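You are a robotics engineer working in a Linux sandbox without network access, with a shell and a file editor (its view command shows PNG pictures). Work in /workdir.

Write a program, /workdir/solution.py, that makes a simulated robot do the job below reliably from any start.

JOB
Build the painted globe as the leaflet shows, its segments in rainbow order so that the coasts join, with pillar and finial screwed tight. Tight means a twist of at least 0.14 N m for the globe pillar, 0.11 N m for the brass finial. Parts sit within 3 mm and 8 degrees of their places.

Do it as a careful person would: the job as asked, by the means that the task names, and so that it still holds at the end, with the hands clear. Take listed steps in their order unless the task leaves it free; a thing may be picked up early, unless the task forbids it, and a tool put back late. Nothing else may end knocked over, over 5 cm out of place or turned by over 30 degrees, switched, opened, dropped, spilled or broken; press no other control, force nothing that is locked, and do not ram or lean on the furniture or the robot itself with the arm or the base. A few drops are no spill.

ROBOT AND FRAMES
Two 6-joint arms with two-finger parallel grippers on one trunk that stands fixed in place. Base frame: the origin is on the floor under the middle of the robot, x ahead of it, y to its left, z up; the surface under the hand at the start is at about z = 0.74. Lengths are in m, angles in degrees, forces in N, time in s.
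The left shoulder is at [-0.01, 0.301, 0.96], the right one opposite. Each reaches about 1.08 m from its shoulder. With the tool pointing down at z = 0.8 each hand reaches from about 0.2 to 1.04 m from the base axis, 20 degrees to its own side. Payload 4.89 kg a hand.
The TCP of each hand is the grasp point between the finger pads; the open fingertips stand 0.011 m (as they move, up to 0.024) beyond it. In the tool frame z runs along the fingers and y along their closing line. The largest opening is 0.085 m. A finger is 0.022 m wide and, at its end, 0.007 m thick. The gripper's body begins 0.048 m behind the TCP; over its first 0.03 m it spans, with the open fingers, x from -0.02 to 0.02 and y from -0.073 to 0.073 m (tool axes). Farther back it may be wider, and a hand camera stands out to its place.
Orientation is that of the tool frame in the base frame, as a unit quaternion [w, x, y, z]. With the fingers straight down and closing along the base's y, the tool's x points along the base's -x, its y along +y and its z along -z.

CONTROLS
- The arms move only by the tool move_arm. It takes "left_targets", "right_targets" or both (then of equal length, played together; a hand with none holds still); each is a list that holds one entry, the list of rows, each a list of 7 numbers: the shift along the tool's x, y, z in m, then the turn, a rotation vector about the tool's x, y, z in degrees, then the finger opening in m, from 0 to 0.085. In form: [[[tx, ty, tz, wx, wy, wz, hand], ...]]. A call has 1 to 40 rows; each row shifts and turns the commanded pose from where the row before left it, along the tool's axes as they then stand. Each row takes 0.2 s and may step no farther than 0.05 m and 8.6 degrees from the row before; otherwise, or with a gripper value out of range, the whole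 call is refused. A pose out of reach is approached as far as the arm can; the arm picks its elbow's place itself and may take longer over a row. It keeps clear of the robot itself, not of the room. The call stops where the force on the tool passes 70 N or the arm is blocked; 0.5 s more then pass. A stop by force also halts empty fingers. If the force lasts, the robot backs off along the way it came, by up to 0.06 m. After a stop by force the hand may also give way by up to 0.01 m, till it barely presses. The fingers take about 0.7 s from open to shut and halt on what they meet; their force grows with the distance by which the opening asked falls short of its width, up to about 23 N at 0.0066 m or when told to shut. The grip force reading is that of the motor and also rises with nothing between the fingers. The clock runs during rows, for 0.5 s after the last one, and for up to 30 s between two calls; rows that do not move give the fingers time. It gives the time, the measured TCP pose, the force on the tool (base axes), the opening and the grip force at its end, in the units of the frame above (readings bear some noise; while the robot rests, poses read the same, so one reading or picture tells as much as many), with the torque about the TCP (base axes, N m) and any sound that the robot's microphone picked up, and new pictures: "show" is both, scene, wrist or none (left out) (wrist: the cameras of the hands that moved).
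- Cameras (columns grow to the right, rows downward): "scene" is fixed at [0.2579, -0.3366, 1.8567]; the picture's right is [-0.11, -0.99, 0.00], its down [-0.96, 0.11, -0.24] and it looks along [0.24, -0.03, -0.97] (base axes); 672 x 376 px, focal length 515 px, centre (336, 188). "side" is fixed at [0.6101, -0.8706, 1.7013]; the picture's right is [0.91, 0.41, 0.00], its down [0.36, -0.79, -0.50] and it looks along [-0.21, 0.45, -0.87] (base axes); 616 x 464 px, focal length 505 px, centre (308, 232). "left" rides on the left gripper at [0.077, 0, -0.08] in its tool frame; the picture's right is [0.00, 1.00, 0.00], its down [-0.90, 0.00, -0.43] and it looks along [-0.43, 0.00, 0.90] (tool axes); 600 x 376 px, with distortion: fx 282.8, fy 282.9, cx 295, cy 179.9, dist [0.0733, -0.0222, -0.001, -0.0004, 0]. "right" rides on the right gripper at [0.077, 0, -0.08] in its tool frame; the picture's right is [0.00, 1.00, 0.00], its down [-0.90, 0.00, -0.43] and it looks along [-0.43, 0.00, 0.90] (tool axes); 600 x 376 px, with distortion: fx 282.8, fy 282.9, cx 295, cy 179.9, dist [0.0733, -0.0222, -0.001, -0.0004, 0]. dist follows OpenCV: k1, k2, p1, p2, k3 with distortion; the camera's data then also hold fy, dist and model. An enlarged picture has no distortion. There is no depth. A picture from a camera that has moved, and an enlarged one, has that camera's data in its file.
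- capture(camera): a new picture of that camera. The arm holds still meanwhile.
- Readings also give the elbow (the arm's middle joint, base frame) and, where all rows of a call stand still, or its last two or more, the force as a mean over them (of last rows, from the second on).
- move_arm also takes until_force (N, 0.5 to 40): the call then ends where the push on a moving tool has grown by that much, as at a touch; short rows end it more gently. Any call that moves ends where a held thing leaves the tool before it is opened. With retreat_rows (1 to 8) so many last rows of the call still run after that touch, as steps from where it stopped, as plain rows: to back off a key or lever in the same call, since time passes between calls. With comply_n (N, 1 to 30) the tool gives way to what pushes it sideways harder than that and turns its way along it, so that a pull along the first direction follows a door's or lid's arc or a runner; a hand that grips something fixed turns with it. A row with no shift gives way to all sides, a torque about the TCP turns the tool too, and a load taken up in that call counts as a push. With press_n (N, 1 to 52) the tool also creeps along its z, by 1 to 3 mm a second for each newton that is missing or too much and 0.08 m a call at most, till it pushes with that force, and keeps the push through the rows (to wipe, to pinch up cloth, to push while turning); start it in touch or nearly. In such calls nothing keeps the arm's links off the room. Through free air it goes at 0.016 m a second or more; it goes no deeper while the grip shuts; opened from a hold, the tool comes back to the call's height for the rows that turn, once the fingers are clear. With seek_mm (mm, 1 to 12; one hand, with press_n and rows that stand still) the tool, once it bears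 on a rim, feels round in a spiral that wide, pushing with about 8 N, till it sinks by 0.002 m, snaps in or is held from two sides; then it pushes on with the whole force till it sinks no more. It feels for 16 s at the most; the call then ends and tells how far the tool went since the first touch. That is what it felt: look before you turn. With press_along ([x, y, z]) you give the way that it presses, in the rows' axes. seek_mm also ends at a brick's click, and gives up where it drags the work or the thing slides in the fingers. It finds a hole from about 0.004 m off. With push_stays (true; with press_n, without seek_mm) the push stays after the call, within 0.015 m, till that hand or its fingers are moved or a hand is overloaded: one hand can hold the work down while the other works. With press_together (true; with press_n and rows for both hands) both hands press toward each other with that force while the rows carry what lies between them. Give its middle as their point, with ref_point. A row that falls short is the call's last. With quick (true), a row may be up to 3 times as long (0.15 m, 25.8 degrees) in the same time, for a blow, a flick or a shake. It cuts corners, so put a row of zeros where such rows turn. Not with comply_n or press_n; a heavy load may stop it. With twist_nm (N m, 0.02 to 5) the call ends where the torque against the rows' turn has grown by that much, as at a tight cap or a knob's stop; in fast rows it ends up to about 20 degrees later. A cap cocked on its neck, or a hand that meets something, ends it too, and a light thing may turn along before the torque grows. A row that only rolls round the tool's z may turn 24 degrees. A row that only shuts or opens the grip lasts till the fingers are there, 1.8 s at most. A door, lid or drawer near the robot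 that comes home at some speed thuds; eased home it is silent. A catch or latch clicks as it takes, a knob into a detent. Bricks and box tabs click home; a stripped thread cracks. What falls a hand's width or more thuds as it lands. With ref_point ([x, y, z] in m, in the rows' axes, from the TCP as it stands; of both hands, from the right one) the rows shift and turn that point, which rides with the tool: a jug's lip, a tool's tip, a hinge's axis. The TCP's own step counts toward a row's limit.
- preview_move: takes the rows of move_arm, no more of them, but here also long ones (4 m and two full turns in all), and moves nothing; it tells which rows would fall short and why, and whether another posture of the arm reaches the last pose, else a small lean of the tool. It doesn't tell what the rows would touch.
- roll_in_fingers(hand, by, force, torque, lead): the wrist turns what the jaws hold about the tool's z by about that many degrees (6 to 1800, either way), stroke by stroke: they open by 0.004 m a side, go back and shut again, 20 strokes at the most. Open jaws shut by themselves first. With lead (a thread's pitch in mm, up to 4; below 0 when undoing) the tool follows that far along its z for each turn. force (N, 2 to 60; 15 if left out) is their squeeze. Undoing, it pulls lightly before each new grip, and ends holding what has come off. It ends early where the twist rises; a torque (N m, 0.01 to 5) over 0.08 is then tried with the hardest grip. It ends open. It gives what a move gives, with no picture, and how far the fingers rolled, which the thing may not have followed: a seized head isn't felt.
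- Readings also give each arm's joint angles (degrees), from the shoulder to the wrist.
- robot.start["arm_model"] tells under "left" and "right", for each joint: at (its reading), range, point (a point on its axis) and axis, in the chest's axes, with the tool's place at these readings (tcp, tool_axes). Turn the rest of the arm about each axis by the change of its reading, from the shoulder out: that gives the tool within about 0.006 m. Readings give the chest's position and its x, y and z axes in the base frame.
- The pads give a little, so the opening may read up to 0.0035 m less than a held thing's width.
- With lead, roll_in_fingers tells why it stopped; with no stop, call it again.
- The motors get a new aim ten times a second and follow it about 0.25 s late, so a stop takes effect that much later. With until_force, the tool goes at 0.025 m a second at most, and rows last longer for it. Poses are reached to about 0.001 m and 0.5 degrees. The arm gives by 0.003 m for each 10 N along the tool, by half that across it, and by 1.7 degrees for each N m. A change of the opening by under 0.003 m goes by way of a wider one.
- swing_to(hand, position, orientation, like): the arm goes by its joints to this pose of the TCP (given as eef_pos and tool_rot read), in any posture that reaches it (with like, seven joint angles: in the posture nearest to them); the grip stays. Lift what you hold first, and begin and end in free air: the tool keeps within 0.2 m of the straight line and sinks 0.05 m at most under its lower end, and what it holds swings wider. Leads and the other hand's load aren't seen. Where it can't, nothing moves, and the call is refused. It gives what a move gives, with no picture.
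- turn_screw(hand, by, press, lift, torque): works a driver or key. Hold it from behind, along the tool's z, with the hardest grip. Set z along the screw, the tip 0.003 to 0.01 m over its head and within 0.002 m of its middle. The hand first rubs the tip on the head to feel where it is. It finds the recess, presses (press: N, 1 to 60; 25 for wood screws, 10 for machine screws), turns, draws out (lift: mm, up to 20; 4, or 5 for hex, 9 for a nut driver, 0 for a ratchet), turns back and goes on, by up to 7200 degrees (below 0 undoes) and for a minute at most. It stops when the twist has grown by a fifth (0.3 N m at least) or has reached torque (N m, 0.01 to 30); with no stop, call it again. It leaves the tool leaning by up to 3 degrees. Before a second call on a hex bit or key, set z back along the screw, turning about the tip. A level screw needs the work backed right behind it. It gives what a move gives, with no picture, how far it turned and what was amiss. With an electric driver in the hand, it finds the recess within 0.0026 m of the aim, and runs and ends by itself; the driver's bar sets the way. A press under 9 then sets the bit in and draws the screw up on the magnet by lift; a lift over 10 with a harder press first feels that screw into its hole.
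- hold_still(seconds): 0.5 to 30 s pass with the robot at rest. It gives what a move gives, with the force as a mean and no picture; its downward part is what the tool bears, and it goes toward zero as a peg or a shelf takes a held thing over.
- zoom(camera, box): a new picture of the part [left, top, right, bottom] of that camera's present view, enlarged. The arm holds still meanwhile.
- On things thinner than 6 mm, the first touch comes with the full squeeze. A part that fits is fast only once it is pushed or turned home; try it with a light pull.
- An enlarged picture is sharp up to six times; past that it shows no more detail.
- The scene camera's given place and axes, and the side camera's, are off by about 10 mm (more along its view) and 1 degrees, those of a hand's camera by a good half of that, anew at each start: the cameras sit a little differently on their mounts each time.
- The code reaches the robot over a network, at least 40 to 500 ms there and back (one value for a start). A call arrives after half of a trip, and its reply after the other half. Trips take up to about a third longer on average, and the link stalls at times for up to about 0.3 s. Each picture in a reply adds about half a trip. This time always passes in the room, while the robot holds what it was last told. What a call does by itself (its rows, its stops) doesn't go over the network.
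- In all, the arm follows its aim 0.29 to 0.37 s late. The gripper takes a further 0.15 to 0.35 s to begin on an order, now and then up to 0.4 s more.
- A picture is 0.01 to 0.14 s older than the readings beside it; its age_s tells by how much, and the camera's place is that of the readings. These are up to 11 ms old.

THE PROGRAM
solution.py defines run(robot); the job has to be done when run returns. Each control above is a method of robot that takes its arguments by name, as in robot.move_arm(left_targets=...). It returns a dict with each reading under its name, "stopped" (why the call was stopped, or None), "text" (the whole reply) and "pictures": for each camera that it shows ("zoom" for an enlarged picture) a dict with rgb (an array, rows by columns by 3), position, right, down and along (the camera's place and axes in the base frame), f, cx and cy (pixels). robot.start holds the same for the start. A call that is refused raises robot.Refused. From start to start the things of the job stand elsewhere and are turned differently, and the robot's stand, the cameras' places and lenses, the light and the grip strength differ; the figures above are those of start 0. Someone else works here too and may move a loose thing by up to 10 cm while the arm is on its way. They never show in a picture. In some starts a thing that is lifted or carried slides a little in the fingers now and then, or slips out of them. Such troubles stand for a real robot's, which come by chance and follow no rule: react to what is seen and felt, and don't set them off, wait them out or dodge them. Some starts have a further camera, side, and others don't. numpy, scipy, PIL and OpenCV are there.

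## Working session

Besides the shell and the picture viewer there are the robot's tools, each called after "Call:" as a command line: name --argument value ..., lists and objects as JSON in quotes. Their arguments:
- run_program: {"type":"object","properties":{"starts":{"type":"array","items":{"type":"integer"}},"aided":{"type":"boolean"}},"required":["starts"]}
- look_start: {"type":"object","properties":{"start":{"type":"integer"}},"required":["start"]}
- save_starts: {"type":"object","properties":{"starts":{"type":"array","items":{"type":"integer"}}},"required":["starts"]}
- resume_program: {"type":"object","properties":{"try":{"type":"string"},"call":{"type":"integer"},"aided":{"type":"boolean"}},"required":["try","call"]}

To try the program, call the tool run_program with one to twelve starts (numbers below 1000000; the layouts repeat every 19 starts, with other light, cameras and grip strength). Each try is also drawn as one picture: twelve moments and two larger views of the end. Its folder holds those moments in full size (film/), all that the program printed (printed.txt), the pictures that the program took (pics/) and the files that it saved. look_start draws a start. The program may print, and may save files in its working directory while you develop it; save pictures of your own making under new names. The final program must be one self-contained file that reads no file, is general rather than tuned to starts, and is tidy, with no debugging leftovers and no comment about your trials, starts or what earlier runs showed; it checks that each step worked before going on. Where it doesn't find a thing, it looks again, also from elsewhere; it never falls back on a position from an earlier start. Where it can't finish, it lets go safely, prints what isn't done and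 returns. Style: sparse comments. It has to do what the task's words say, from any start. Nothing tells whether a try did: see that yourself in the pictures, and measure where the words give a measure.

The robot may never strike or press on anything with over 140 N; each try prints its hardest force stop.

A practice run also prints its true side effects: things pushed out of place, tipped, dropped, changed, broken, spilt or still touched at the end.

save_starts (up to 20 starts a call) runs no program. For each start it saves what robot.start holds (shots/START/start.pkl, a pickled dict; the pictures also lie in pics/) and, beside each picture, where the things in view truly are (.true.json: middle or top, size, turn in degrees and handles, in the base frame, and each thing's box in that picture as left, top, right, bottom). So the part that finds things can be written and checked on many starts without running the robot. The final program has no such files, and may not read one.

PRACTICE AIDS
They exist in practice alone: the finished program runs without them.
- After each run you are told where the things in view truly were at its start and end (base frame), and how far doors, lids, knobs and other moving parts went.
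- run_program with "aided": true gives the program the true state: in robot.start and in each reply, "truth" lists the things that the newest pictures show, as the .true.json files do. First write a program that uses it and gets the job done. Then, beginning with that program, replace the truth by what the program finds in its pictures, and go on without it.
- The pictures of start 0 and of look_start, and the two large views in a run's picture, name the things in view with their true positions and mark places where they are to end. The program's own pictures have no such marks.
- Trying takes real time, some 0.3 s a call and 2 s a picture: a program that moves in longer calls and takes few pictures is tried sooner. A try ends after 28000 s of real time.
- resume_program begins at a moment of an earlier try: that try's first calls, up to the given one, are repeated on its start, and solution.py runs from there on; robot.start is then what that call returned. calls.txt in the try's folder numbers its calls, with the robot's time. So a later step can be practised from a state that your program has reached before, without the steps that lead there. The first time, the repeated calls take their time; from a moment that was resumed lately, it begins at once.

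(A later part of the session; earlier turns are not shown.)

```bash
cd /workdir; cat src/g_arm.py src/h_plan.py
```

```text
# ---------------------------------------------------------------- the arm

class Arm:
    """One arm. Rows are steps from the pose last asked for, so that pose is kept as the aim."""
    UPPER, FORE, SIDESTEP, WRIST, HAND = 0.425, 0.392, 0.134, 0.1, 0.242
    SHELF_SIDE, ELBOW_ROOM, LEAST_SWING = np.array([-0.6, -0.8, 0]), 0.107, -62
    # For each newton: how far a pressing tool creeps in a row, and how far the arm gives.
    CREEP, GIVE = 0.37 * MM, 0.3 * MM

    def __init__(self, robot, side):
        self.robot, self.side, self.reply = robot, side, robot.start
        self.base = np.array(robot.start["chest position"]) + robot.start["arm_model"][side]["point"][0]
        self.mount, self.light, self.bias, self.opening = Pose(), np.ones(3), np.zeros(3), WIDE
        self.bias = self.picture().tool.p - self.pose.p
        self.aim, self.doubt = self.pose, 0.0

    def reading(self, name):
        return np.array(self.reply[f"{self.side}_{name}"], float)

    @property
    def pose(self):
        w, x, y, z = self.reading("tool_rot")
        return Pose(self.reading("eef_pos") + self.bias, Rotation.from_quat([x, y, z, w]).as_matrix())

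    @property
    def width(self):
        return float(self.reading("gripper_width"))

    @property
    def roll(self):
        return self.reading("joint angles")[-1]

    def picture(self, points=None, margin=0.0):
        """The hand camera's whole view, or the part of it that shows the points."""
        box = np.array([0, 0, *PICTURE])
        if points is not None:
            points = np.vstack([points + shift for shift in margin * np.vstack([np.eye(3), -np.eye(3)])])
            q = (self.pose @ CAMERA @ self.mount).local(points)
            at = LENS_CENTRE + FOCAL * q[:, :2] / np.maximum(q[:, 2:], 0.02)
            low = np.clip(at.min(axis=0) - 6, 0, PICTURE - 60)
            box = np.r_[low, np.clip(at.max(axis=0) + 6, low + 60, PICTURE)]
        reply = self.robot.zoom(camera=self.side, box=[int(edge) for edge in box])
        return View(reply["pictures"]["zoom"], self.mount, self.light, self.width)

    def posture(self, tool, margin=1.0):
        """The turns that set the tool's axes and the places of the joints; None if out of reach."""
        wrist = tool.p - self.HAND * tool.R[:, 2] - self.base
        if np.hypot(*wrist[:2]) < 0.213 + 7 * MM * margin:
            return None
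        swing = heading(wrist) - np.degrees(np.arcsin(self.SIDESTEP / np.hypot(*wrist[:2])))
        plane = Pose(self.base, rot_z(swing))
        x, y, z = tool.R.T @ plane.R
        link = unit(np.array([-z[2], 0, z[0]]))
        bend = wrist @ plane.R - self.WRIST * link
        span = np.hypot(bend[0], bend[2])
        roll = np.degrees(np.arctan2(link @ y, -link @ x))
        if min(span - 0.128, 0.812 - span, bend[0] - 0.043) < 7 * MM * margin:
            return None
        rise = np.arctan2(bend[2], bend[0]) + np.arccos(
            (self.UPPER ** 2 + span ** 2 - self.FORE ** 2) / (2 * self.UPPER * span))
        elbow = self.UPPER * np.array([np.cos(rise), 0, np.sin(rise)])
        turns = np.array([swing, np.degrees(np.arctan2(-link[2], link[0])), np.degrees(np.arcsin(z[1])), roll])
        if (min(swing - self.LEAST_SWING, 70 - abs(turns[2]), 175 - abs(roll)) < 1.5 * margin
                or self.ELBOW_ROOM - plane.R @ elbow @ self.SHELF_SIDE < 7 * MM * margin):
            return None
        return turns, plane([elbow, bend * [1, 0, 1], bend, bend + self.WRIST * link])

    def path(self, start, end, bow=0.0):
        """A way, straight or bowed to the side, on which the wrist turns within its range; None if out of reach."""
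        a, b = self.posture(start, 0), self.posture(end, 0)
        if not (a and b):
            return None
        count = int(max(np.hypot(np.linalg.norm(end.p - start.p), 3 * bow) / 0.03, np.abs(b[0] - a[0]).max() / 7.5)) + 1
        way, aside = [], bow * unit(np.cross(UP, end.p - start.p))
        for share in np.arange(1, count + 1) / count:
            swing, pitch, lean, roll = a[0] + share * (b[0] - a[0])
            way.append(Pose(start.p + share * (end.p - start.p) + np.sin(np.pi * share) * aside,
                            rot_z(swing) @ rot_y(pitch) @ rot_x(lean) @ rot_y(180) @ rot_z(roll)))
        postures = [a] + [self.posture(tool, 0) for tool in way]
        return way if all(postures) and np.abs(np.diff([turns for turns, _ in postures], axis=0)).max() < 25 else None

    def rows(self, way, step, twist):
        """The arm lags behind its rows, so it is given time at each corner."""
        rows, last = [], np.zeros(6)
        for start, end in zip([self.aim, *way], way):
            change = start.inv() @ end
            turned = turn_of(change.R)
            count = int(max(np.linalg.norm(change.p) / step, np.linalg.norm(turned) / twist) - 1e-6) + 1
            pace = np.r_[end.p - start.p, start.R @ turned * 3 * MM] / count
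            if np.linalg.norm(last) > 2 * MM and unit(last) @ unit(pace) < 0.8:
                rows += [np.zeros(6)] * 3
            rows += [[*(change.p @ turn(turned * k / count) / count), *(turned / count)] for k in range(count)]
            last = pace
        return rows

    def targets(self, rows):
        return {f"{self.side}_targets": [[[*map(float, row), float(self.opening)] for row in rows]]}

    def can_follow(self, way):
        """Whether the robot itself finds the way in reach and clear of its own body."""
        rows = list(filter(any, self.rows(way[::-1][::len(way) // 38 + 1][::-1], 4, 180))) or [np.zeros(6)]
        try:
            t = self.robot.preview_move(**self.targets(rows))["text"]  # DBG
            if "short" in t: note('PREVIEW', len(rows), t[:200], self.aim.p, way[-1].p)  # DBG
            return "short" not in t  # DBG
            return "short" not in self.robot.preview_move(**self.targets(rows))["text"]
        except self.robot.Refused:
            return False

    def move(self, *way, step=0.04, twist=8, **options):
        """Goes through the poses; gives the reason if the robot stopped on the way."""
        rows = self.rows(way, step, twist)
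        for first in range(0, len(rows), 40):
            self.reply = self.robot.move_arm(**self.targets(rows[first:first + 40]), **options)
            if self.reply["stopped"]: note('STOP', self.reply["stopped"][:100], self.reading('contact_force'), self.pose.p)  # DBG
            if self.reply["stopped"]:
                return self.come_to_rest(self.reply["stopped"])
        self.aim = way[-1]
        miss = self.aim.inv() @ self.pose
        if np.linalg.norm(miss.p) > 0.015 or np.linalg.norm(turn_of(miss.R)) > 4:
            note('SHORT', miss.p * 1000, turn_of(miss.R), self.aim.p, self.posture(self.aim, -9) and self.posture(self.aim, -9)[0], self.reading('joint angles'), len(rows), self.reply['text'][:300].replace('\n', ' '))  # DBG
            return self.come_to_rest("the arm fell short")
        shift, turned = np.linalg.norm(np.reshape(rows, (-1, 2, 3)), axis=2).sum(axis=0)
        self.doubt += (shift / 0.15) ** 2 + 0.02
        if shift > MM and np.linalg.norm(self.reading("contact_force")) < 2.8:
            self.doubt /= self.doubt + 1
            self.aim = self.aim @ Pose(self.doubt * miss.p, turn(min(turned / 200, 0.15) * turn_of(miss.R)))
        return None

    def come_to_rest(self, reason):
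        self.reply = self.robot.hold_still(seconds=0.5)
        self.aim, self.doubt = self.pose, 4.0
        return reason

    def press(self, depth, force):
        """Creeps down by about the depth; says whether the tool bears on something with that force."""
        rows = [np.zeros(6)] * min(int(depth / (force * self.CREEP)) + 2, 40)
        before = self.pose
        self.reply = self.robot.move_arm(**self.targets(rows), press_n=force, press_along=(-UP @ self.aim.R).tolist())
        push = max(self.reading("contact_force")[2], 0)
        self.aim = self.aim.shifted(UP * (self.pose.p[2] - before.p[2] - self.GIVE * push))
        if self.reply["stopped"]:
            self.come_to_rest(self.reply["stopped"])
        return push > 0.65 * force

    def grip(self, opening):
        self.opening = opening
        self.move(self.aim)

    def twist_about(self, point):
        return (self.reading("wrist_torque") + np.cross(self.pose.p - point, self.reading("contact_force")))[2]

    def mean_force(self):  # DBG
        return self.reading("mean force" if f"{self.side}_mean force" in self.reply else "contact_force")  # DBG


# ---------------------------------------------------------------- planning

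class Grasp:
    """The tool's pose in a part's frame; the fingertips stand shift along its x beside the handle's axis."""
    GAP = 2 * MM

    def __init__(self, shape, azimuth, lean, shift, level, play):
        radius, low, high = shape.handle
        self.opening, self.lean = round(2 * radius + play, 4), lean
        tip = Pose(rot_z(azimuth) @ [shift, 0, level + self.GAP + 11 * MM * abs(np.sin(np.radians(lean)))],
                   tool_down(azimuth, lean))
        self.pose = tip.backed(finger_reach(2 * radius))
        x, _, z = tip.local(np.arange(low, high - MM, MM / 2)[:, None] * UP).T
        self.contact = np.sum((np.abs(x) < 9.5 * MM) & (z < -MM) & (z > -37 * MM)) * MM / 2
        self.hover = max(0.035, shape.height - level + 0.01)
        self.cost = max(0, 11 - self.contact / MM) + 3 * (play < 10 * MM)


class Planner:
    OVERHEAD, CARRY = 0.32, 0.122

    def __init__(self, arm, room):
        self.arm, self.room = arm, room

    def supposing(self, name, pose=None):
        """A planner for the same room with this part elsewhere, or gone."""
        room = copy.copy(self.room)
        room.parts = {other: place for other, place in {**room.parts, name: pose}.items() if place}
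        return Planner(self.arm, room)

    def clearance(self, tool, opening, without=(), load=None):
        """How far the arm, the hand and the load (points in the tool frame) keep from everything."""
        posture = self.arm.posture(tool, 0)
        if not posture:
            return -1.0
        centres, radii = hand_shell(opening)
        links, load = along(posture[1], 0.03)[0], np.empty((0, 3)) if load is None else load
        centres = np.vstack([tool(centres), links, tool(load)])
        radii = np.r_[radii, np.full(len(links), 0.066), np.zeros(len(load))]
        return (np.minimum(self.room.distance(centres, without, within=0.1), self.room.above_clutter(centres)) - radii).min()

    def can_enter(self, tool, opening, without=()):
        way = [tool, tool.backed(0.015)] + [tool.backed(0.035).shifted(UP * z) for z in (0, 0.03, 0.06, 0.1)]
        return all(map(self.arm.posture, way)) and all(self.clearance(pose, opening, without) > 0 for pose in way)

    def raised(self, tool, z):
        heights = np.arange(z, tool.p[2], -0.015)
        return next((tool.at_height(h) for h in heights if self.arm.posture(tool.at_height(h + 3 * MM))), tool)

    def routes(self, start, goal, opening, load=None, without=()):
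        """Ways up, across and down that clear everything, the lowest first."""
        lowest = hand_shell(opening)[0] if load is None else np.vstack([hand_shell(opening)[0], load])
        for height in self.room.table + self.CARRY + np.arange(0 if load is not None else 0.02, 0.22, 0.03):
            a, b = (self.raised(tool, height - (lowest @ tool.R[2]).min()) for tool in (start, goal))
            for bow in (0, 0.05, -0.05, 0.1, -0.1, 0.16, -0.16):
                way = self.arm.path(a, b, bow)
                if not way or bow and load is not None and not all(map(self.room.over_table, way)):
                    continue
                if all(self.clearance(tool, opening, without, load) > 8 * MM for tool in way):
                    yield [a, *way, goal]

    def viewpoints(self, points, without, taken):
        """Poses overhead from which the camera sees the points, from directions well apart from the views taken."""
        target, options = (points.min(axis=0) + points.max(axis=0)) / 2, []
        z = max(self.room.table + self.OVERHEAD, points[:, 2].max() + 0.13)
        points = points[::len(points) // 30 + 1]
        for azimuth, lean in itertools.product(range(0, 360, 30), (32, 22, 10)):
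            sight = rot_z(azimuth) @ rot_y(lean) @ UP
            eye = target + sight * (z - CAMERA.p[2] - target[2]) / sight[2]
            seen = np.mean(self.room.in_sight(eye, points) & unhidden(points, eye, self.room.bodies(*without)))
            for yaw in range(0, 360, 30):
                tool = Pose(eye, tool_down(yaw, 6)) @ Pose(-CAMERA.p)
                q = (tool @ CAMERA).local(points)
                at, posture = LENS_CENTRE + FOCAL * q[:, :2] / q[:, 2:], self.arm.posture(tool)
                if posture and posture[0][0] > Arm.LEAST_SWING + 7 and self.arm.posture(tool.shifted(UP * 0.01)):
                    framed = np.mean(((at > 12) & (at < (585, 235))).all(axis=1))
                    options.append((tool, sight, posture[0][3], seen * framed))

        def merit(option):
            tool, sight, roll, seen = option
            apart = min([np.linalg.norm(sight - unit(view.pose.p - target)) for view in taken] or [1.5 - sight[2]])
            return 2 * seen + apart - np.linalg.norm(tool.p - self.arm.aim.p) / 2 - abs(roll - self.arm.roll) / 800

        while options:
            best = max(options, key=merit)[0]
            yield best
            options = [option for option in options if np.linalg.norm(option[0].p - best.p) > 0.05]

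    def grasp_to_fit(self, name, seat):
        """A grasp from above that suits both the part's present place and its seat."""
        shape, pose = SHAPES[name], self.room.parts[name]
        if pose.tilt > 40:
            return None
        level = max(shape.handle[1], shape.handle[2] - 40 * MM)
        sides = [(0, 6.5 * MM), (180, -6.5 * MM)] if shape is SEGMENT else [(a, 0) for a in range(0, 360, 20)]
        options = []
        for (azimuth, shift), play in itertools.product(sides, (14 * MM, 5 * MM)):
            grasp = Grasp(shape, azimuth, 0, shift, level, play)
            ends = [pose @ grasp.pose, seat @ grasp.pose][:2 if shape is SEGMENT else 1]
            if all(map(self.arm.posture, ends)) and self.can_enter(ends[0], grasp.opening):
                rolls = [self.arm.posture(tool)[0][3] for tool in ends]
                cramped = 1 - min(self.clearance(ends[0], grasp.opening, [name]) / 0.01, 1)
                strain = np.abs(rolls).max() / 180
                options.append((grasp.cost + 2 * cramped + strain + 9 * strain ** 12 + np.ptp(rolls) / 180, grasp))
        return min(options, key=lambda option: option[0])[1] if options else None

    def free_spots(self, name):
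        """Places on the bare table with room for the part, the best first."""
        room = self.room
        free = room.bare & (room.distance(room.ground + UP * 0.015, [name], table=False) > 5 * MM)
        space = ndimage.distance_transform_edt(free) * room.CELL
        reach = np.linalg.norm((room.ground - self.arm.base)[..., :2], axis=-1)
        away = np.linalg.norm(room.ground - room.parts.get(name, self.arm.aim).p, axis=-1)
        merit = np.minimum(space, 0.07) - 0.04 * away - 0.2 * np.maximum(np.abs(reach - 0.55) - 0.1, 0)
        for other, pose in room.parts.items():
            if other == "foot" or other != name and pose.tilt > 10:
                gap = np.linalg.norm(room.ground - pose(UP * SHAPES[other].height), axis=-1)
                merit -= 0.4 * np.maximum((0.22 if other == "foot" else 0.16) - gap, 0)
        merit[space < (0.06 if name in ("south", "north") else 0.038)] = -1
        spots = []
        while len(spots) < 12 and merit.max() > -1:
            spots.append(room.ground.reshape(-1, 3)[merit.argmax()])
            merit[np.linalg.norm(room.ground - spots[-1], axis=-1) < 0.04] = -1
        return spots

    def resting(self, shape, spot, R):
        return Pose(spot - R @ shape.middle, R).at_height(self.room.table - (shape.hull @ R[2]).min())

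    def place_to_stand(self, name, grip, opening, spots):
        """Where a part can be stood upright by the tool at the pose grip in its frame."""
        options = []
        for (rank, spot), yaw in itertools.product(enumerate(spots), range(0, 360, 20)):
            place = self.resting(SHAPES[name], spot, rot_z(yaw))
            if posture := self.arm.posture(place @ grip):
                options.append((rank + abs(posture[0][2]) / 25 + (posture[0][3] / 130) ** 4, place))
        for _, place in sorted(options, key=lambda option: option[0]):
            if self.can_enter(place @ grip, opening, [name]):
                yield place

    def place_to_lie(self, name, grip, opening, spots, R):
        """Where a lying part can be laid with its handle toward the arm."""
        for off, spot in itertools.product((0, 30, -30, 60, -60, 100, -100), spots):
            place = self.resting(SHAPES[name], spot, rot_z(heading(self.arm.base - spot) + off - heading(R[:, 2])) @ R)
            body = place(SHAPES[name].hull)
            if (self.room.bare[self.room.cells(body)].all() and self.room.distance(body, [name], False).min() > 8 * MM
                    and self.can_enter((place @ grip).shifted(UP * 2 * MM), opening, [name])):
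                yield place

    def slanting_grasps(self, name):
        """The grasps on a part's handle that the hand can get to, the surest first."""
        shape, pose = SHAPES[name], self.room.parts[name]
        levels = np.arange(max(shape.handle[1], shape.handle[2] - 25 * MM), shape.handle[1] - MM, -25 * MM)
        level_closing = heading(pose.R[2]) + np.array([0, 10, -10, 22, -22])
        azimuths = np.r_[level_closing, level_closing + 180] if pose.tilt > 20 else np.arange(0, 360, 30)
        grasps = [Grasp(shape, azimuth, lean, *rest)
                  for azimuth, lean in itertools.product(azimuths, range(-120, 121, 10))
                  if Pose(R=pose.R @ tool_down(azimuth, lean)).tilt > 120
                  for rest in itertools.product(np.arange(-9, 10, 3) * MM, levels, (14 * MM, 6 * MM))]
        grasps.sort(key=lambda g: g.cost + (g.lean / 30) ** 2 + ((180 - (pose @ g.pose).tilt) / 30) ** 2)
        served = set()
        for grasp in grasps:
            axes = tuple(grasp.pose.R.round(2).flat)
            if grasp.contact > 5.5 * MM and axes not in served and self.can_enter(pose @ grasp.pose, grasp.opening):
                served.add(axes)
                yield grasp

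    def stand_ups(self, name):
        spots = self.free_spots(name)
        for grasp in self.slanting_grasps(name):
            if abs(grasp.lean) <= 70:
                for place in itertools.islice(self.place_to_stand(name, grasp.pose, grasp.opening, spots), 4):
                    yield grasp, place

    def regrasps(self, name):
        """Grasps and places to stand the part up in the open, then those to lay it where that can be done."""
        yield from self.stand_ups(name)
        spots, R = self.free_spots(name), self.room.parts[name].R
        for grasp in itertools.islice(self.slanting_grasps(name), 6):
            for place in itertools.islice(self.place_to_lie(name, grasp.pose, grasp.opening, spots, R), 6):
                if any(self.supposing(name, place).stand_ups(name)):
                    yield grasp, place

    def can_slide(self, name, tool, opening, shift):
        room, body = self.room, self.room.parts[name](SHAPES[name].hull)
        bodies = body + np.linspace(0, 1, 9)[:, None, None] * shift
        gaps = np.minimum(room.distance(bodies, [name], table=False), room.above_clutter(bodies) + 4 * MM).min(axis=1)
        return (gaps.min() > min(gaps[0], 2 * MM) - MM and room.top[room.cells(bodies[-1])].all()
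                and all(self.can_enter(tool.shifted(share * shift), opening, [name]) for share in (1, 0.7, 0.35)))

    def drags(self, name):
        """Pinches across a lying segment's body, each with its width and a shift that frees the knob."""
        pose = self.room.parts[name]
        frame = Pose(pose(SEGMENT.middle), rot_z(heading(pose.R[:, 2]))).at_height(pose(SEGMENT.hull)[:, 2].min())
        body = frame.local(pose(SEGMENT.creases[0]))
        for lean, station in itertools.product((0, -20, 20, -35, 35, -50), (-0.005, -0.02, 0.01, -0.035)):
            across = body[np.abs(body[:, 0] - station) < 0.014, 1]
            width = np.ptp(across)
            opening = round(min(width + 0.018, WIDE), 3)
            tip = [station, across.min() + width / 2, Grasp.GAP + 11 * MM * abs(np.sin(np.radians(lean)))]
            for side in (1, -1):
                tool = (frame @ Pose(tip, tool_down(90 - 90 * side, side * lean))).backed(finger_reach(width))
                if not self.can_enter(tool, opening):
                    continue
                for length, angle in itertools.product((0.06, 0.09, 0.035), (180, 150, 210, 120, 240, 90, 270, 45, 315, 0)):
                    shift = length * frame.R @ rot_z(angle)[:, 0]
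                    if (self.can_slide(name, tool, opening, shift)
                            and any(self.supposing(name, pose.shifted(shift)).regrasps(name))):
                        yield tool, width, opening, shift
                        break

    def collar_grips(self, sweep):
        """Slanting grips on the pillar's collar that can turn clockwise by the sweep, the roomiest first."""
        pillar, options = self.room.parts["pillar"], []
        for yaw, lean in itertools.product(range(0, 360, 8), (-60, 42)):
            tool = Pose(pillar(UP * 38.5 * MM), tool_down(yaw, lean)).backed(0.01)
            turned = [tool.turned(rot_z(-angle), pillar.p) for angle in np.linspace(0, sweep, 3)]
            if all(map(self.arm.posture, turned)) and all(map(self.arm.path, turned, turned[1:])):
                space = min(self.clearance(pose, 0.056, ["foot", "pillar"]) for pose in turned)
                lean_of_wrist = max(abs(self.arm.posture(pose)[0][2]) for pose in turned)
                if space > 0:
                    options.append((lean_of_wrist / 90 - min(space, 0.02) / 0.01, turned))
        for _, turned in sorted(options, key=lambda option: option[0]):
            if all(self.can_enter(pose, 0.056) for pose in turned):
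                yield turned[0]
```

```bash
cd /workdir; sed -n 1,330p src/m_build.py
```

```text
# ---------------------------------------------------------------- looking

class Lookout:
    """Keeps the room's map and the globe's pose up to date with the right hand's camera."""
    # Camera place (x, y), heading and lean of a sweep over the table within reach.
    SWEEP = [(0.38, -0.6, 0, 20), (0.38, -0.4, 0, 20), (0.36, -0.18, 0, 20), (0.36, 0.04, 0, 20), (0.37, 0.23, 0, 24),
             (0.46, 0.12, 10, 34), (0.44, 0.2, -80, 10), (0.64, 0.1, -90, 14), (0.44, -0.08, -80, 14),
             (0.7, -0.24, -90, 14), (0.44, -0.44, -80, 14), (0.7, -0.62, -20, 10), (0.72, -0.76, 110, 14),
             (0.44, -0.68, 70, 14), (0.66, -0.44, 125, 14), (0.46, -0.28, 60, 16), (0.7, -0.08, 100, 14),
             (0.6, -0.05, 170, 15)]
    LOOSE = ("north", *RAINBOW, "south", "pillar", "finial")
    SURE = 0.45

    def __init__(self, robot):
        self.arm = Arm(robot, "right")
        self.room = self.plan = self.globe = None
        self.placed = ["foot"]
        self.held, self.in_hand = None, Pose()
        self.started = None
        self.sweeps, self.levelled = 0, False

    def check_hold(self):
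        if self.held and self.arm.width < SHAPES[self.held].handle[0]:
            name, self.held = self.held, None
            raise Trouble(f"{name} slipped out of the fingers")

    def go(self, *way, **options):
        stopped = self.arm.move(*way, **options)
        self.check_hold()
        if stopped and "left the tool" in stopped:
            stopped = self.arm.move(*way, **options)
        if stopped and not options.keys() & {"until_force", "twist_nm"}:
            raise Trouble(stopped)
        return stopped

    def travel(self, goal):
        """Goes there over everything else; says whether there was a way."""
        load = self.in_hand(SHAPES[self.held].hull) if self.held else None
        opening = round(max(self.arm.width, self.arm.opening), 3)
        for way in itertools.islice(self.plan.routes(self.arm.aim, goal, opening, load), 4):
            if self.arm.can_follow(way):
                self.go(*way, step=0.03 if self.held else 0.045)
                return True
        note('no route', goal.p)  # DBG
        return False

    def close_ups(self, points, without):
        self.arm.opening, views = WIDE, []
        for tool in itertools.islice(self.plan.viewpoints(points, without, views), 10):
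            if self.travel(tool):
                views.append(self.arm.picture(points, 0.012))
            if len(views) == 3:
                break
        return views

    def sweep(self, table):
        arm, views = self.arm, []
        arm.opening = WIDE
        shift, swivel = [(0, 0), (0.03, 20), (0.015, -20)][self.sweeps % 3]
        self.sweeps += 1
        for x, y, yaw, lean in self.SWEEP:
            eye = [x + shift * np.sign(0.55 - x), y - shift * np.sign(y + 0.25), table + 0.45]
            tool = Pose(eye, tool_down(yaw + swivel, 15 - lean)) @ Pose(-CAMERA.p)
            way = next(filter(None, (arm.path(arm.aim, tool, bow) for bow in (0, 0.06, -0.06))), None)
            if way:
                self.go(*way, step=0.045)
                views.append(arm.picture())
        return views

    def survey(self):
        """Maps the table and finds every part that isn't in the globe yet."""
        first = self.room is None
        table, before = (0.74, {}) if first else (self.room.table, self.room.parts)
        views = self.sweep(table)
        mount, points = calibrate(views)
        if first:
            self.arm.mount = mount
            self.arm.light = light_colour(views, plane_grid((0.35, -0.65), (0.7, 0.2), 0.01, table))
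            for view in views:
                view.adjust(self.arm.mount, self.arm.light)
        if self.globe:
            points = points[np.linalg.norm((points - self.globe.p)[:, :2], axis=1) > 0.09]
        leaflets = LEAFLET.find(views, points, table)
        leaflets += [old for old in ([] if first else self.room.leaflets)
                     if all(np.linalg.norm(old.p - new.p) > 0.2 for new in leaflets)]
        self.room = Room(table, views, leaflets)
        self.plan = Planner(self.arm, self.room)
        note('survey', len(views), len(points), mount.p * 1000, turn_of(mount.R))  # DBG
        if self.started:
            self.room.parts[self.started] = before[self.started]
        self.find_globe(views)
        doubtful = {}
        for name in [name for name in self.LOOSE if name not in self.room.parts]:
            finder = Finder(name, self.room, views)
            found = [finder.sharpen(before[name])] if name in before else []
            if not found or found[0][1] < 0.6:
                found = sorted(found + finder.search(), key=lambda candidate: -candidate[1])
            if found and found[0][1] > 0.35:
                self.room.parts[name] = found[0][0]
            if not found or found[0][1] < 0.6 or name == "finial":
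                doubtful[name] = found
            note(' ', name, [(p.p.round(3).tolist(), round(p.tilt), round(float(q), 2)) for p, q in found[:2]])  # DBG
        for name, found in doubtful.items():
            self.choose(name, found)
        self.room.map_ground(views)

    def choose(self, name, found):
        """Looks closely at each likely place of a part and keeps the best."""
        shape, visited, best = SHAPES[name], [], (None, self.SURE)
        for pose, score in found:
            middle = pose(shape.middle)
            if len(visited) > 2 or best[1] > 0.6 or any(np.linalg.norm(middle - other) < 0.03 for other in visited):
                continue
            visited.append(middle)
            finder = Finder(name, self.room, self.close_ups(pose(shape.hull), [name]))
            results = [finder.sharpen(pose), *finder.search(middle - 0.08, middle + 0.08)]
            note('  choose', name, [(p.p.round(3).tolist(), round(p.tilt), round(float(q), 2)) for p, q in results[:3]])  # DBG
            best = max([best, *results], key=lambda candidate: candidate[1])
        self.room.parts.pop(name, None)
        if best[0]:
            self.room.parts[name] = best[0]

    def fit_globe(self, guess, views, others=(), reach=6 * MM):
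        group = Group([(SHAPES[name], SEATS[name]) for name in self.placed])
        slack = [5, 5, 0 if self.levelled else 2, 0, 0, 8 * ("south" in self.placed)]
        return fit_edges(group, guess, views, slack, others=[*self.room.bodies(*self.placed), *others], reach=reach)

    def set_globe(self, pose):
        if self.started:
            self.room.parts[self.started] = pose @ self.globe.inv() @ self.room.parts[self.started]
        self.globe = pose
        self.room.parts.update({name: pose @ SEATS[name] for name in self.placed})

    def find_globe(self, views):
        fits = [self.fit_globe(self.globe, views)] if self.globe else []
        if not fits or fits[0][1] < 0.65:
            feet = Finder("foot", self.room, views).search()[:3]
            yaws = range(0, 360 if "red" in self.placed else 45 if "south" in self.placed else 1, 15)
            for foot, _ in feet:
                turned = [Pose(foot.p, rot_z(yaw)) for yaw in yaws]
                turned.sort(key=lambda pose: -self.colours_agree(pose, views))
                fits += [self.fit_globe(pose, views) for pose in turned[:3]]
        if not fits or max(support for _, support in fits) < 0.5:
            raise Trouble("the foot was not found")
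        self.set_globe(max(fits, key=lambda fit: fit[1])[0])

    def colours_agree(self, globe, views):
        seats = [(name, globe @ SEATS[name]) for name in RAINBOW if name in self.placed]
        return sum(Finder(name, self.room, views).likeness(seat.R[None], seat.p[None])[0] for name, seat in seats)

    def globe_points(self):
        names = self.placed + [self.started] * bool(self.started)
        return np.vstack([self.room.parts[name](SHAPES[name].hull) for name in names])

    def look_at_globe(self):
        views = self.close_ups(self.globe_points(), [self.started, *self.placed])
        pose, support = self.fit_globe(self.globe, views, reach=10 * MM)
        note('globe', (pose.p - self.globe.p) * 1000, round(wrap(pose.yaw - self.globe.yaw), 1), round(support, 2), pose.p * 1000, round(pose.yaw, 1))  # DBG
        if support < 0.5:
            raise Trouble("the globe is not where it was")
        self.set_globe(pose)
        return views

    def level(self):
        """Touches the foot's stud, to make the heights that the camera sees agree with those of the fingers."""
        arm, stud = self.arm, self.globe(UP * (FOOT.height + finger_reach(0)))
        arm.opening = 0.0
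        facing = heading(-arm.aim.R[:, 0])
        tools = (Pose(stud + UP * 8 * MM, tool_down(facing + yaw)) for yaw in range(0, 360, 30))
        if not (any(self.plan.can_enter(tool, 0.0) and self.travel(tool) for tool in tools) and arm.press(0.016, 3)):
            raise Trouble("the foot's stud is not where it was seen")
        error = UP * (arm.pose.p[2] - stud[2])
        note('level', error[2] * 1000, (self.globe.p + error) * 1000, arm.reading('contact_force'))  # DBG
        self.go(arm.aim.shifted(UP * 0.1))
        if abs(error[2]) > 6 * MM:
            raise Trouble("the fingers missed the foot's stud")
        arm.mount = CAMERA.inv() @ Pose(-error) @ CAMERA @ arm.mount
        self.room.parts = {name: pose.shifted(error) for name, pose in self.room.parts.items()}
        self.set_globe(self.globe.shifted(error))
        self.room.table, self.levelled = self.globe.p[2], True

    def inspect(self, views):
        """Measures the part last left on the globe; says whether it sits in its place."""
        name = self.started
        shape, seat, finder = SHAPES[name], self.globe @ SEATS[name], Finder(name, self.room, views)
        guesses = [self.room.parts[name]] + [seat.shifted(UP * z) for z in (0, 5 * MM, 9 * MM)]
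        pose, support = max((finder.fit(guess, 5 * MM) for guess in guesses), key=lambda fit: fit[1])
        off = seat.inv() @ pose
        note('inspect', name, off.p * 1000, turn_of(off.R), round(support, 2)); check(self, name, pose)  # DBG
        if support < 0.5:
            self.started = None
            raise Trouble(f"{name} is not on the globe")
        self.room.parts[name] = pose
        return np.linalg.norm(off(shape.middle) - shape.middle) < 2.4 * MM and off.tilt < 4

    def locate(self, name):
        if name not in self.room.parts:
            raise Trouble(f"{name} was not found")
        shape, pose = SHAPES[name], self.room.parts[name]
        finder = Finder(name, self.room, self.close_ups(pose(shape.hull), [name]))
        found = [finder.sharpen(pose)]
        if found[0][1] < 0.62:
            found += finder.search(pose(shape.middle) - 0.08, pose(shape.middle) + 0.08)
        pose, score = max(found, key=lambda candidate: candidate[1])
        note('locate', name, len(finder.views), round(score, 2), pose.p * 1000, round(pose.tilt, 1)); check(self, name, pose)  # DBG
        if score < self.SURE or len(finder.views) < 2:
            raise Trouble(f"{name} is not where it was")
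        self.room.parts[name] = Pose(pose.p, rot_z(pose.yaw)) if pose.tilt < 2.5 else pose


# ---------------------------------------------------------------- handling

class Handler(Lookout):
    """Picks parts up and sets them down."""

    def pick(self, name, grasp):
        arm, shape, guess = self.arm, SHAPES[name], self.room.parts[name]
        arm.opening = grasp.opening
        if not self.travel((guess @ grasp.pose).backed(grasp.hover)):
            raise Trouble(f"there is no way to {name}")
        slack = [1.2, 1.2, 0.4, *[0.5 * (guess.tilt > 1)] * 2, 1.5]
        pose, support = fit_edges(shape, guess, [arm.picture(guess(shape.hull))], slack,
                                  others=self.room.bodies(name), reach=4 * MM)
        note('hover', name, (pose.p - guess.p) * 1000, round(support, 2), 'lean', grasp.lean, 'contact', round(grasp.contact, 4), grasp.opening)  # DBG
        if support < 0.45:
            raise Trouble(f"{name} has been moved")
        tool = pose @ grasp.pose
        way = [tool.backed(distance) for distance in (grasp.hover - 5 * MM, 9 * MM, 5 * MM, 2 * MM, 0)]
        if self.go(*way, step=5 * MM, until_force=7):
            if np.linalg.norm(arm.pose.p - tool.p) > 3 * MM:
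                self.go(tool.backed(grasp.hover), step=0.01)
                raise Trouble(f"the fingers met something at {name}")
            self.go(arm.aim.backed(MM))
        arm.grip(0)
        note('grip', arm.width, arm.reading('contact_force'), (arm.pose.p - tool.p) * 1000)  # DBG
        if abs(arm.width - 2 * shape.handle[0]) > 3.5 * MM:
            arm.grip(grasp.opening)
            self.go(tool.backed(0.035), step=0.01)
            raise Trouble(f"the fingers missed {name}")
        self.held, self.in_hand = name, grasp.pose.inv().shifted(-tool.local(arm.pose.p) * [1, 0, 1])
        self.started = None if self.started == name else self.started
        del self.room.parts[name]
        self.go(tool.shifted(UP * 0.02), step=5 * MM)

    def look_in_hand(self):
        """Measures how the part sits between the fingers."""
        shape = SHAPES[self.held]
        view = self.arm.picture((self.arm.pose @ self.in_hand)(shape.hull), 8 * MM)
        pads, best = view.tool @ Pose(UP * 0.017), (view.tool @ self.in_hand, 0.0)
        slack = [2.5, 0.4, 5, 0.7, 4, 4]
        for drop, swing in ((0, 0), (4, 0), (0, 8), (0, -8), (8, 0), (2, 18), (2, -18), (16, 0)):
            guess = pads @ Pose(UP * drop * MM, rot_y(swing)) @ pads.inv() @ view.tool @ self.in_hand
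            fit = fit_edges(shape, guess, [view], slack, pads)
            best = max(best, fit, key=lambda found: found[1])
            if best[1] > 0.78:
                break
        best = fit_edges(shape, best[0], [view], slack, pads, reach=2 * MM)
        d = pads.inv() @ best[0] @ self.in_hand.inv() @ view.tool.inv() @ pads; note('in hand', self.held, d.p * 1000, turn_of(d.R), round(best[1], 2), (drop, swing)); check(self, self.held, best[0])  # DBG
        if best[1] < 0.45:
            raise Trouble(f"{self.held} sits badly in the fingers")
        self.in_hand = view.tool.inv() @ best[0]

    def tool_for(self, place):
        """The tool pose that brings the held part there."""
        return place @ self.in_hand.inv()

    def height(self):
        return (self.arm.pose @ self.in_hand).p[2]

    def lower(self, z, force):
        """Lowers the held part gently until it rests, at about that height; gives how far it stays above."""
        for _ in range(3):
            if self.arm.press(max(self.height() - z, 0) + 2.5 * MM, force):
                break
        left = self.height() - z
        self.arm.press(MM, 1)
        self.check_hold()
        return left

    def let_go(self, play):
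        name, self.held = self.held, None
        self.room.parts[name] = self.arm.pose @ self.in_hand
        self.arm.grip(round(2 * SHAPES[name].handle[0] + play, 4))

    def put_down(self, place, play=12 * MM):
        if not self.travel(self.tool_for(place.shifted(UP * 0.03))):
            raise Trouble(f"there is no way to set {self.held} down")
        self.look_in_hand()
        self.go(self.tool_for(place.shifted(UP * 0.02)), self.tool_for(place.shifted(UP * 5 * MM)), step=5 * MM, twist=3)
        self.lower(place.p[2], 2.5)
        note('put down', self.arm.reading('contact_force'), (self.height() - place.p[2]) * 1000)  # DBG
        self.let_go(play)
        self.go(self.arm.aim.shifted(UP * MM), self.arm.aim.shifted(UP * 3 * MM).backed(0.035), step=8 * MM)

    def shift_part(self, name):
        """Stands a part up where it is easy to take, or brings it nearer to that; says whether there was a way."""
        pose = self.room.parts[name]
        for grasp, place in self.plan.regrasps(name):
            start, end = pose @ grasp.pose, place @ grasp.pose
            load = grasp.pose.inv()(SHAPES[name].hull)
            there = next(self.plan.routes(self.arm.aim, start.backed(0.035), grasp.opening), None)
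            across = there and next(self.plan.routes(start, end, grasp.opening, load, [name]), None)
            if across and self.arm.can_follow([*there, start, *across, end.backed(0.045)]):
                note('shift', name, 'tool tilt', round(180 - start.tilt), round(180 - end.tilt), place.p, round(place.tilt), self.arm.posture(start)[0], self.arm.posture(end)[0])  # DBG
                self.pick(name, grasp)
                self.put_down(place, grasp.opening - 2 * SHAPES[name].handle[0])
                return True
        return False

    def neighbours(self, point, within):
        """The loose parts near a point, the nearest first."""
        gaps = {name: SHAPES[name].distance(pose.local(point)) for name, pose in self.room.parts.items()
                if name not in (self.started, *self.placed)}
        return sorted((name for name in gaps if gaps[name] < within), key=gaps.get)

    def unblock(self, name):
        """Moves a part that keeps the hand from this one."""
        others = self.neighbours(self.room.parts[name](UP * SHAPES[name].height), 0.15)
        for other in others:
            if other != name and any(self.plan.supposing(other).regrasps(name)):
                self.locate(other)
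                if self.shift_part(other):
                    return True
        return False

    def drag(self, name):
        """Slides a lying segment out of a corner; says whether there was a way."""
        arm, pose = self.arm, self.room.parts[name]
        for tool, width, opening, shift in self.plan.drags(name) if name in RAINBOW and pose.tilt > 60 else ():
            arm.opening = opening
```

```bash
cd /workdir; sed -n 331,640p src/m_build.py; cat src/y_dbg.py
```

```text
            if not self.travel(tool.backed(0.06)):
                continue
            note('drag', name, round(180 - tool.tilt), width, shift)  # DBG
            if not self.go(tool, step=5 * MM, until_force=7):
                arm.grip(width - 5 * MM)
                note('  pinch', arm.width, arm.reading('finger_force'))  # DBG
                self.go(tool.shifted(shift), step=5 * MM, until_force=8)
                self.room.parts[name] = pose.shifted(arm.aim.p - tool.p)
                arm.grip(opening)
            self.go(arm.aim.backed(0.06), step=0.01)
            return True
        return False

    def fetch(self, name):
        for _ in range(5):
            self.locate(name)
            grasp = self.plan.grasp_to_fit(name, self.globe @ SEATS[name])
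            if grasp:
                return self.pick(name, grasp)
            if not (self.shift_part(name) or self.unblock(name) or self.drag(name)):
                raise Trouble(f"{name} cannot be taken where it lies")
        raise Trouble(f"{name} could not be stood up")

    def empty_hand(self):
        name, spots = self.held, self.plan.free_spots(self.held)
        opening, grip = round(self.arm.width + 12 * MM, 3), self.in_hand.inv()
        places = itertools.chain(self.plan.place_to_stand(name, grip, opening, spots),
                                 self.plan.place_to_lie(name, grip, opening, spots, (self.arm.pose @ self.in_hand).R))
        for place in itertools.islice(places, 12):
            if self.travel(self.tool_for(place.shifted(UP * 0.03))):
                self.lower(place.p[2], 2.5)
                self.let_go(12 * MM)
                return self.go(self.arm.aim.backed(0.035), step=8 * MM)
        raise Trouble(f"there is no room to set {name} down")

    def stand_clear(self):
        if self.held:
            self.empty_hand()
        self.go(self.plan.raised(self.arm.aim, self.room.table + 0.36), step=0.02)


# ---------------------------------------------------------------- building

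class Builder(Handler):
    # How far each part sinks over its stud, rod or key, and how much of that is thread.
    ENTRY = dict(pillar=(12 * MM, 6 * MM), south=(160 * MM, 0), north=(53 * MM, 0), finial=(10 * MM, 6 * MM),
                 **dict.fromkeys(RAINBOW, (9 * MM, 0)))
    NUDGES = [rot_z(angle)[:, 0] * radius * MM for radius, angles in
              ((0, (0, 0)), (1.2, range(0, 360, 60)), (2.2, range(15, 360, 45))) for angle in angles]

    def bring(self, seat, shift, **options):
        """Moves the held part's bottom to this shift from its seat, without turning the tool."""
        lever = self.arm.pose.R @ self.in_hand.p
        return self.go(Pose(seat(shift) - lever, self.arm.aim.R), **options)

    def line_up(self, seat, shift):
        """Measures the globe and the held part once more, and sets the part upright at the shift from its seat."""
        self.look_in_hand()
        view = self.arm.picture(self.globe_points())
        pose, support = self.fit_globe(self.globe, [view], [(SHAPES[self.held], view.tool @ self.in_hand)], 3 * MM)
        note('line up', (pose.p - self.globe.p) * 1000, round(wrap(pose.yaw - self.globe.yaw), 1), round(support, 2))  # DBG
        moved = np.linalg.norm((pose @ seat).p - (self.globe @ seat).p)
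        if support < 0.45 or moved > 5 * MM:
            raise Trouble("the globe has been moved")
        self.set_globe(self.globe.toward(pose, 0.5 if moved < 1.2 * MM else 1))
        tool = self.tool_for(self.globe @ seat @ Pose(shift))
        if tool.tilt < 168 or not self.arm.posture(tool, 0):
            raise Trouble(f"{self.held} hangs askew")
        if np.linalg.norm(turn_of(self.arm.pose.R.T @ tool.R)) > 0.7:
            self.go(tool, tool, step=5 * MM, twist=2)
        return self.globe @ seat

    def settle(self, seat, shift):
        """Poses are reached with some scatter, so this comes down again until the part is well centred."""
        for _ in range(6):
            tool = Pose(seat(shift) - self.arm.pose.R @ self.in_hand.p, self.arm.aim.R)
            self.go(tool.shifted(UP * MM), tool, step=3 * MM)
            if np.linalg.norm((self.arm.pose.p - tool.p)[:2]) < 0.45 * MM:
                break

    def sink(self, seat, nudge):
        """Lowers the held part over its stud, rod or key; says whether it went in."""
        entry, thread = self.ENTRY[self.held]
        self.settle(seat, nudge + UP * (entry + 3 * MM))
        f = self.arm.mean_force() @ seat.R  # DBG
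        if entry > 0.03 and not self.arm.press(0.019, 4):
            self.go(self.arm.aim.shifted(UP * (seat.p[2] + 6 * MM - self.height())), step=4 * MM, until_force=9)
        left = self.lower(seat.p[2] + thread, 4)
        note('sink', round((left + thread) * 1000, 1), f, self.arm.mean_force() @ seat.R, seat.local((self.arm.pose @ self.in_hand).p)[:2] * 1000)  # DBG
        return left < 2 * MM

    def insert(self, seat_in_globe, near):
        """Goes in from the shift near, and again a little aside where the part catches."""
        gate = np.array([near[0] / 6, 0, self.ENTRY[self.held][0] + 4 * MM])
        for nudge in self.NUDGES[:8 if self.held in RAINBOW else None]:
            seat = self.line_up(seat_in_globe, near)
            if not self.bring(seat, gate, step=5 * MM, until_force=5) and self.sink(seat, nudge + [gate[0] / 16, 0, 0]):
                self.started = self.held
                return
            self.go(self.arm.aim.shifted(UP * max(seat(gate)[2] - self.height(), 0)), step=5 * MM)
            self.bring(seat, near, step=5 * MM)
        raise Trouble(f"{self.held} does not go into its place")

    def set_segment(self, name):
        seat = self.globe @ SEATS[name]
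        lift = self.room.table + Planner.CARRY - seat.p[2]
        near = [0.03, 0, lift]
        if self.travel(self.tool_for(seat @ Pose([0.1, 0, lift]))):
            self.go(self.tool_for(seat @ Pose(near)), step=0.015)
        elif not self.travel(self.tool_for(seat @ Pose(near))):
            raise Trouble("there is no way to the globe")
        self.insert(SEATS[name], near)
        self.let_go(4.5 * MM)
        self.go(self.arm.aim.shifted(UP * 0.02), step=5 * MM)
        self.go(self.arm.aim.shifted(UP * 0.06), step=0.02)

    def set_on_axis(self, name):
        arm, near = self.arm, UP * (self.ENTRY[name][0] + 0.018)
        part = arm.aim @ self.in_hand
        seat = Pose(self.globe(SEATS[name].p), rot_z(part.yaw + arm.roll - np.clip(arm.roll, -90, 90)))
        aside = (part.p - seat.p) * [1, 1, 0]
        if name != "pillar" and np.linalg.norm(aside) > 0.22:
            self.travel(self.tool_for(seat.shifted(0.16 * unit(aside)).at_height(self.room.table + Planner.CARRY)))
        if not self.travel(self.tool_for(seat.shifted(near))):
            raise Trouble("there is no way to the globe")
        self.insert(self.globe.inv() @ seat, near)
        self.let_go(12 * MM)

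    def centre_on(self, name, roll):
        """Puts the open fingers round a part on its thread; gives how far it still has to go down."""
        shape, view = SHAPES[name], self.arm.picture(self.globe_points())
        globe, support = self.fit_globe(self.globe, [view])
        seat = globe @ SEATS[name]
        pose, upright = fit_edges(shape, seat.at_height(self.room.parts[name].p[2]), [view], [0.3, 0.3, 3, 0, 0, 0],
                                  others=self.room.bodies(name), reach=3 * MM)
        note('thread', name, round((pose.p[2] - seat.p[2]) * 1000, 1), round(support, 2), round(upright, 2), (self.arm.pose.p - globe.p)[:2] * 1000, (pose.p - globe.p)[:2] * 1000); check(self, name, pose)  # DBG
        if min(support, upright) < 0.45:
            raise Trouble(f"{name} is not on its thread")
        self.set_globe(globe)
        self.room.parts[name] = pose
        self.go(self.grip_from_above(name), step=5 * MM)
        self.roll(roll - self.arm.roll)
        return pose.p[2] - seat.p[2]

    def grip_from_above(self, name):
        shape = SHAPES[name]
        grasp = Grasp(shape, heading(-self.arm.aim.R[:, 0]), 0, 0, max(shape.handle[1], shape.handle[2] - 40 * MM), 0)
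        return Pose(self.room.parts[name].p) @ grasp.pose

    def roll(self, angle, pitch=0.0, twist=22, **options):
        way = [self.arm.aim @ Pose(UP * pitch * a / 360, rot_z(a)) for a in np.linspace(0, angle, 4)[1:]]
        return self.go(*way, twist=twist, **options)

    def spin_down(self, name, pitch, squeeze):
        """Turns a part down its thread, stroke by stroke, until it bears."""
        width, lefts, bears = 2 * SHAPES[name].handle[0], [np.inf] * 2, False
        self.arm.opening = round(width + 12 * MM, 4)
        if np.linalg.norm(self.arm.aim.p - self.grip_from_above(name).p) > 0.02:
            above = self.grip_from_above(name).backed(0.06)
            if not any(self.travel(above @ Pose(R=rot_z(angle))) for angle in (0, 90, -90)):
                raise Trouble(f"there is no way to {name}")
        for _ in range(14):
            lefts.append(self.centre_on(name, -162))
            if lefts[-1] < 2.5 * MM and bears or max(lefts[-3:]) < 0.3 * MM:
                return
            self.arm.grip(width - squeeze)
            bears = self.roll(324, pitch, twist=18, twist_nm=0.05)
            note('  stroke', self.arm.reading('wrist_torque'), self.arm.reading('contact_force'), self.arm.width, self.arm.reading('finger_force'))  # DBG
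            self.arm.grip(round(width + 12 * MM, 4))
        raise Trouble(f"{name} does not screw down")

    def turn_tight(self, sweep, step, wanted, dip):
        """Grips, bears down so that the foot holds, and turns in steps until the wanted twist is felt at rest."""
        arm, axis = self.arm, self.globe.p
        arm.grip(0)
        self.go(arm.aim.shifted(-UP * dip))
        for _ in range(int(sweep / step)):
            self.go(arm.aim.turned(rot_z(-step), axis), twist=1.5)
            twists = [arm.twist_about(axis)]
            while len(twists) < 4 and np.mean(twists) > wanted - 0.02:
                self.go(arm.aim)
                twists.append(arm.twist_about(axis))
            arm.picture(self.globe.p[None]); note('  twist', np.array(twists), arm.width, arm.mean_force(), round(arm.pose.yaw, 1), yaws())  # DBG
            if np.mean(twists) > wanted:
                return True
        return False

    def make_room_at_collar(self):
        """Moves the part that keeps the hand from the pillar's collar."""
        tall = [name for name in self.neighbours(self.globe.p, 0.3) if SHAPES[name].height > 0.05]
        for name in sorted(tall, key=lambda other: not any(self.plan.supposing(other).collar_grips(16))):
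            self.locate(name)
            if self.shift_part(name):
                return
        raise Trouble("there is no room for the hand at the pillar's collar")

    def screw_pillar(self):
        """The rod is too thin to carry the twist, so the last turn is made by the wooden collar."""
        arm = self.arm
        for _ in range(5):
            self.spin_down("pillar", 1.25 * MM, 8 * MM)
            self.stand_clear()
            self.look_at_globe()
            self.room.parts["pillar"], arm.opening = self.globe @ SEATS["pillar"], 0.056
            grips = ((tool, sweep) for sweep in (32, 16) for tool in self.plan.collar_grips(sweep))
            tool, sweep = next((grip for grip in grips if self.travel(grip[0].backed(0.035))), (None, 0))
            note('collar', tool and round(tool.tilt), sweep)  # DBG
            if not tool:
                self.make_room_at_collar()
                continue
            tight = False
            if not self.go(tool, step=5 * MM, until_force=8):
                tight = self.turn_tight(sweep, 4, 0.18, 1.5 * MM)
                arm.grip(0.056)
            self.go(arm.aim.backed(0.035), step=0.01)
            if tight:
                return
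            self.stand_clear()
        raise Trouble("the pillar does not get tight")

    def screw_finial(self):
        self.spin_down("finial", MM, 2.5 * MM)
        self.centre_on("finial", -60)
        tight = self.turn_tight(150, 2.5, 0.15, 3 * MM)
        self.arm.grip(0.036)
        if not tight:
            raise Trouble("the finial does not get tight")

    def add(self, name):
        screw = {"pillar": self.screw_pillar, "finial": self.screw_finial}.get(name)
        if not (self.started == name and (self.inspect(self.look_at_globe()) or screw)):
            if self.started:
                self.take_back(name)
            else:
                self.free(name)
                self.fetch(name)
            (self.set_segment if name in RAINBOW else self.set_on_axis)(name)
        if screw:
            screw()
        self.stand_clear()
        views = self.look_at_globe()
        if not self.inspect(views):
            raise Trouble(f"{name} does not sit in its place")
        self.placed.append(name)
        self.started = None
        if name == "south":
            # The rainbow starts on the key that leaves the last gap facing the robot.
            self.globe = Pose(self.globe.p, rot_z(225 + wrap(self.room.parts[name].yaw, 45)))
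        self.set_globe(self.fit_globe(self.globe, views, reach=3 * MM)[0])

    def take_back(self, name):
        grasp = self.plan.grasp_to_fit(name, self.globe @ SEATS[name])
        if not grasp:
            raise Trouble(f"{name} cannot be taken off the globe again")
        self.pick(name, grasp)

    def free(self, name):
        """Stands up any part that leans on this one, or lies where the globe will be in the way."""
        for other, pose in list(self.room.parts.items()):
            if other != name and name in self.room.parts and pose.tilt > 10:
                leans = SHAPES[name].distance(self.room.parts[name].local(pose(SHAPES[other].hull))).min() < 4 * MM
                handle = pose(UP * SHAPES[other].height)
                if leans or name == "pillar" and np.linalg.norm(handle - self.globe.p) < 0.17:
                    self.locate(other)
                    self.shift_part(other)

    def missing(self):
        return [name for name in SEATS if name not in self.placed]

    def build(self):
        setbacks, mapped = [], False
        while self.missing() and setbacks.count(self.missing()[0]) < 5:
            try:
                if not mapped:
                    if self.room:
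                        self.stand_clear()
                    self.survey()
                    self.look_at_globe()
                    if not self.levelled:
                        self.level()
                    mapped = True
                self.add(self.missing()[0])
            except (Trouble, self.arm.robot.Refused) as trouble:
                print(f"Looking again: {trouble}")
                setbacks.append(self.missing()[0])
                if len(setbacks) >= LIMIT: return  # DBG
                mapped = False


def run(robot):
    left = Arm(robot, "left")
    left.move(left.aim.at_height(1.12), Pose([0.38, 0.52, 1.15], left.aim.R))
    builder = Builder(robot)
    builder.arm.move(builder.arm.aim.at_height(1.06), Pose([0.46, -0.55, 1.11], builder.arm.aim.R))
    builder.build()
    try:
        if builder.room:
            builder.stand_clear()
    except (Trouble, robot.Refused) as trouble:
        print(trouble)
    print(f"Not done: {', '.join(builder.missing())}" if builder.missing() else "The globe is built.")


import time, pickle
np.set_printoptions(suppress=True, linewidth=200, precision=2)
LIMIT = 5
_R = {}
_NM = {'weighted globe foot': 'foot', 'globe pillar': 'pillar', 'south cap': 'south', 'north cap': 'north', 'brass finial': 'finial', **{c + ' globe segment': c for c in RAINBOW}}
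def note(*a): print(f"[{_R.get('n', 0)} {_R.get('t', 0):.0f}s]", *a)
def check(b, name, pose):
    t = _R.get('T', {}).get(name)
    if t: print('      vs truth', ((pose(SHAPES[name].middle) - t['centre']) * 1000).round(1), 'yaw', round(wrap(pose.yaw - t['yaw'], SHAPES[name].period or .01), 1), 'tilt', round(pose.tilt, 1), t['tilt'], t['foot_top_z'])
class _Spy:
    def __init__(s, r): s.r = r; s.start = r.start; s.Refused = r.Refused
    def __getattr__(s, k):
        def f(**kw):
            o = getattr(s.r, k)(**kw); _R['n'] = _R.get('n', 0) + 1; _R['t'] = o.get('clock', _R.get('t', 0))
            if k == 'zoom': _R['T'] = {_NM.get(t['name']): t for t in o.get('truth') or []}
            snd = [f"{a}: {o[a]}" for a in o if 'sound' in a or 'heard' in a]
            if snd: note('SOUND', snd)
            return o
        return f
_run = run
def run(robot):
    import contextlib, traceback
    with open('log.txt', 'w', buffering=1) as f, contextlib.redirect_stdout(f):
        try: _run(_Spy(robot))
        except Exception: traceback.print_exc(file=f); print('CRASH')
    print(''.join(l[:110].rstrip() + '\n' for l in open('log.txt') if l.startswith(('Looking', 'Not done', 'The globe', 'CRASH'))))
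def yaws(): return {k: t['yaw'] for k, t in _R.get('T', {}).items() if k in ('foot', 'pillar', 'north', 'finial')}
```

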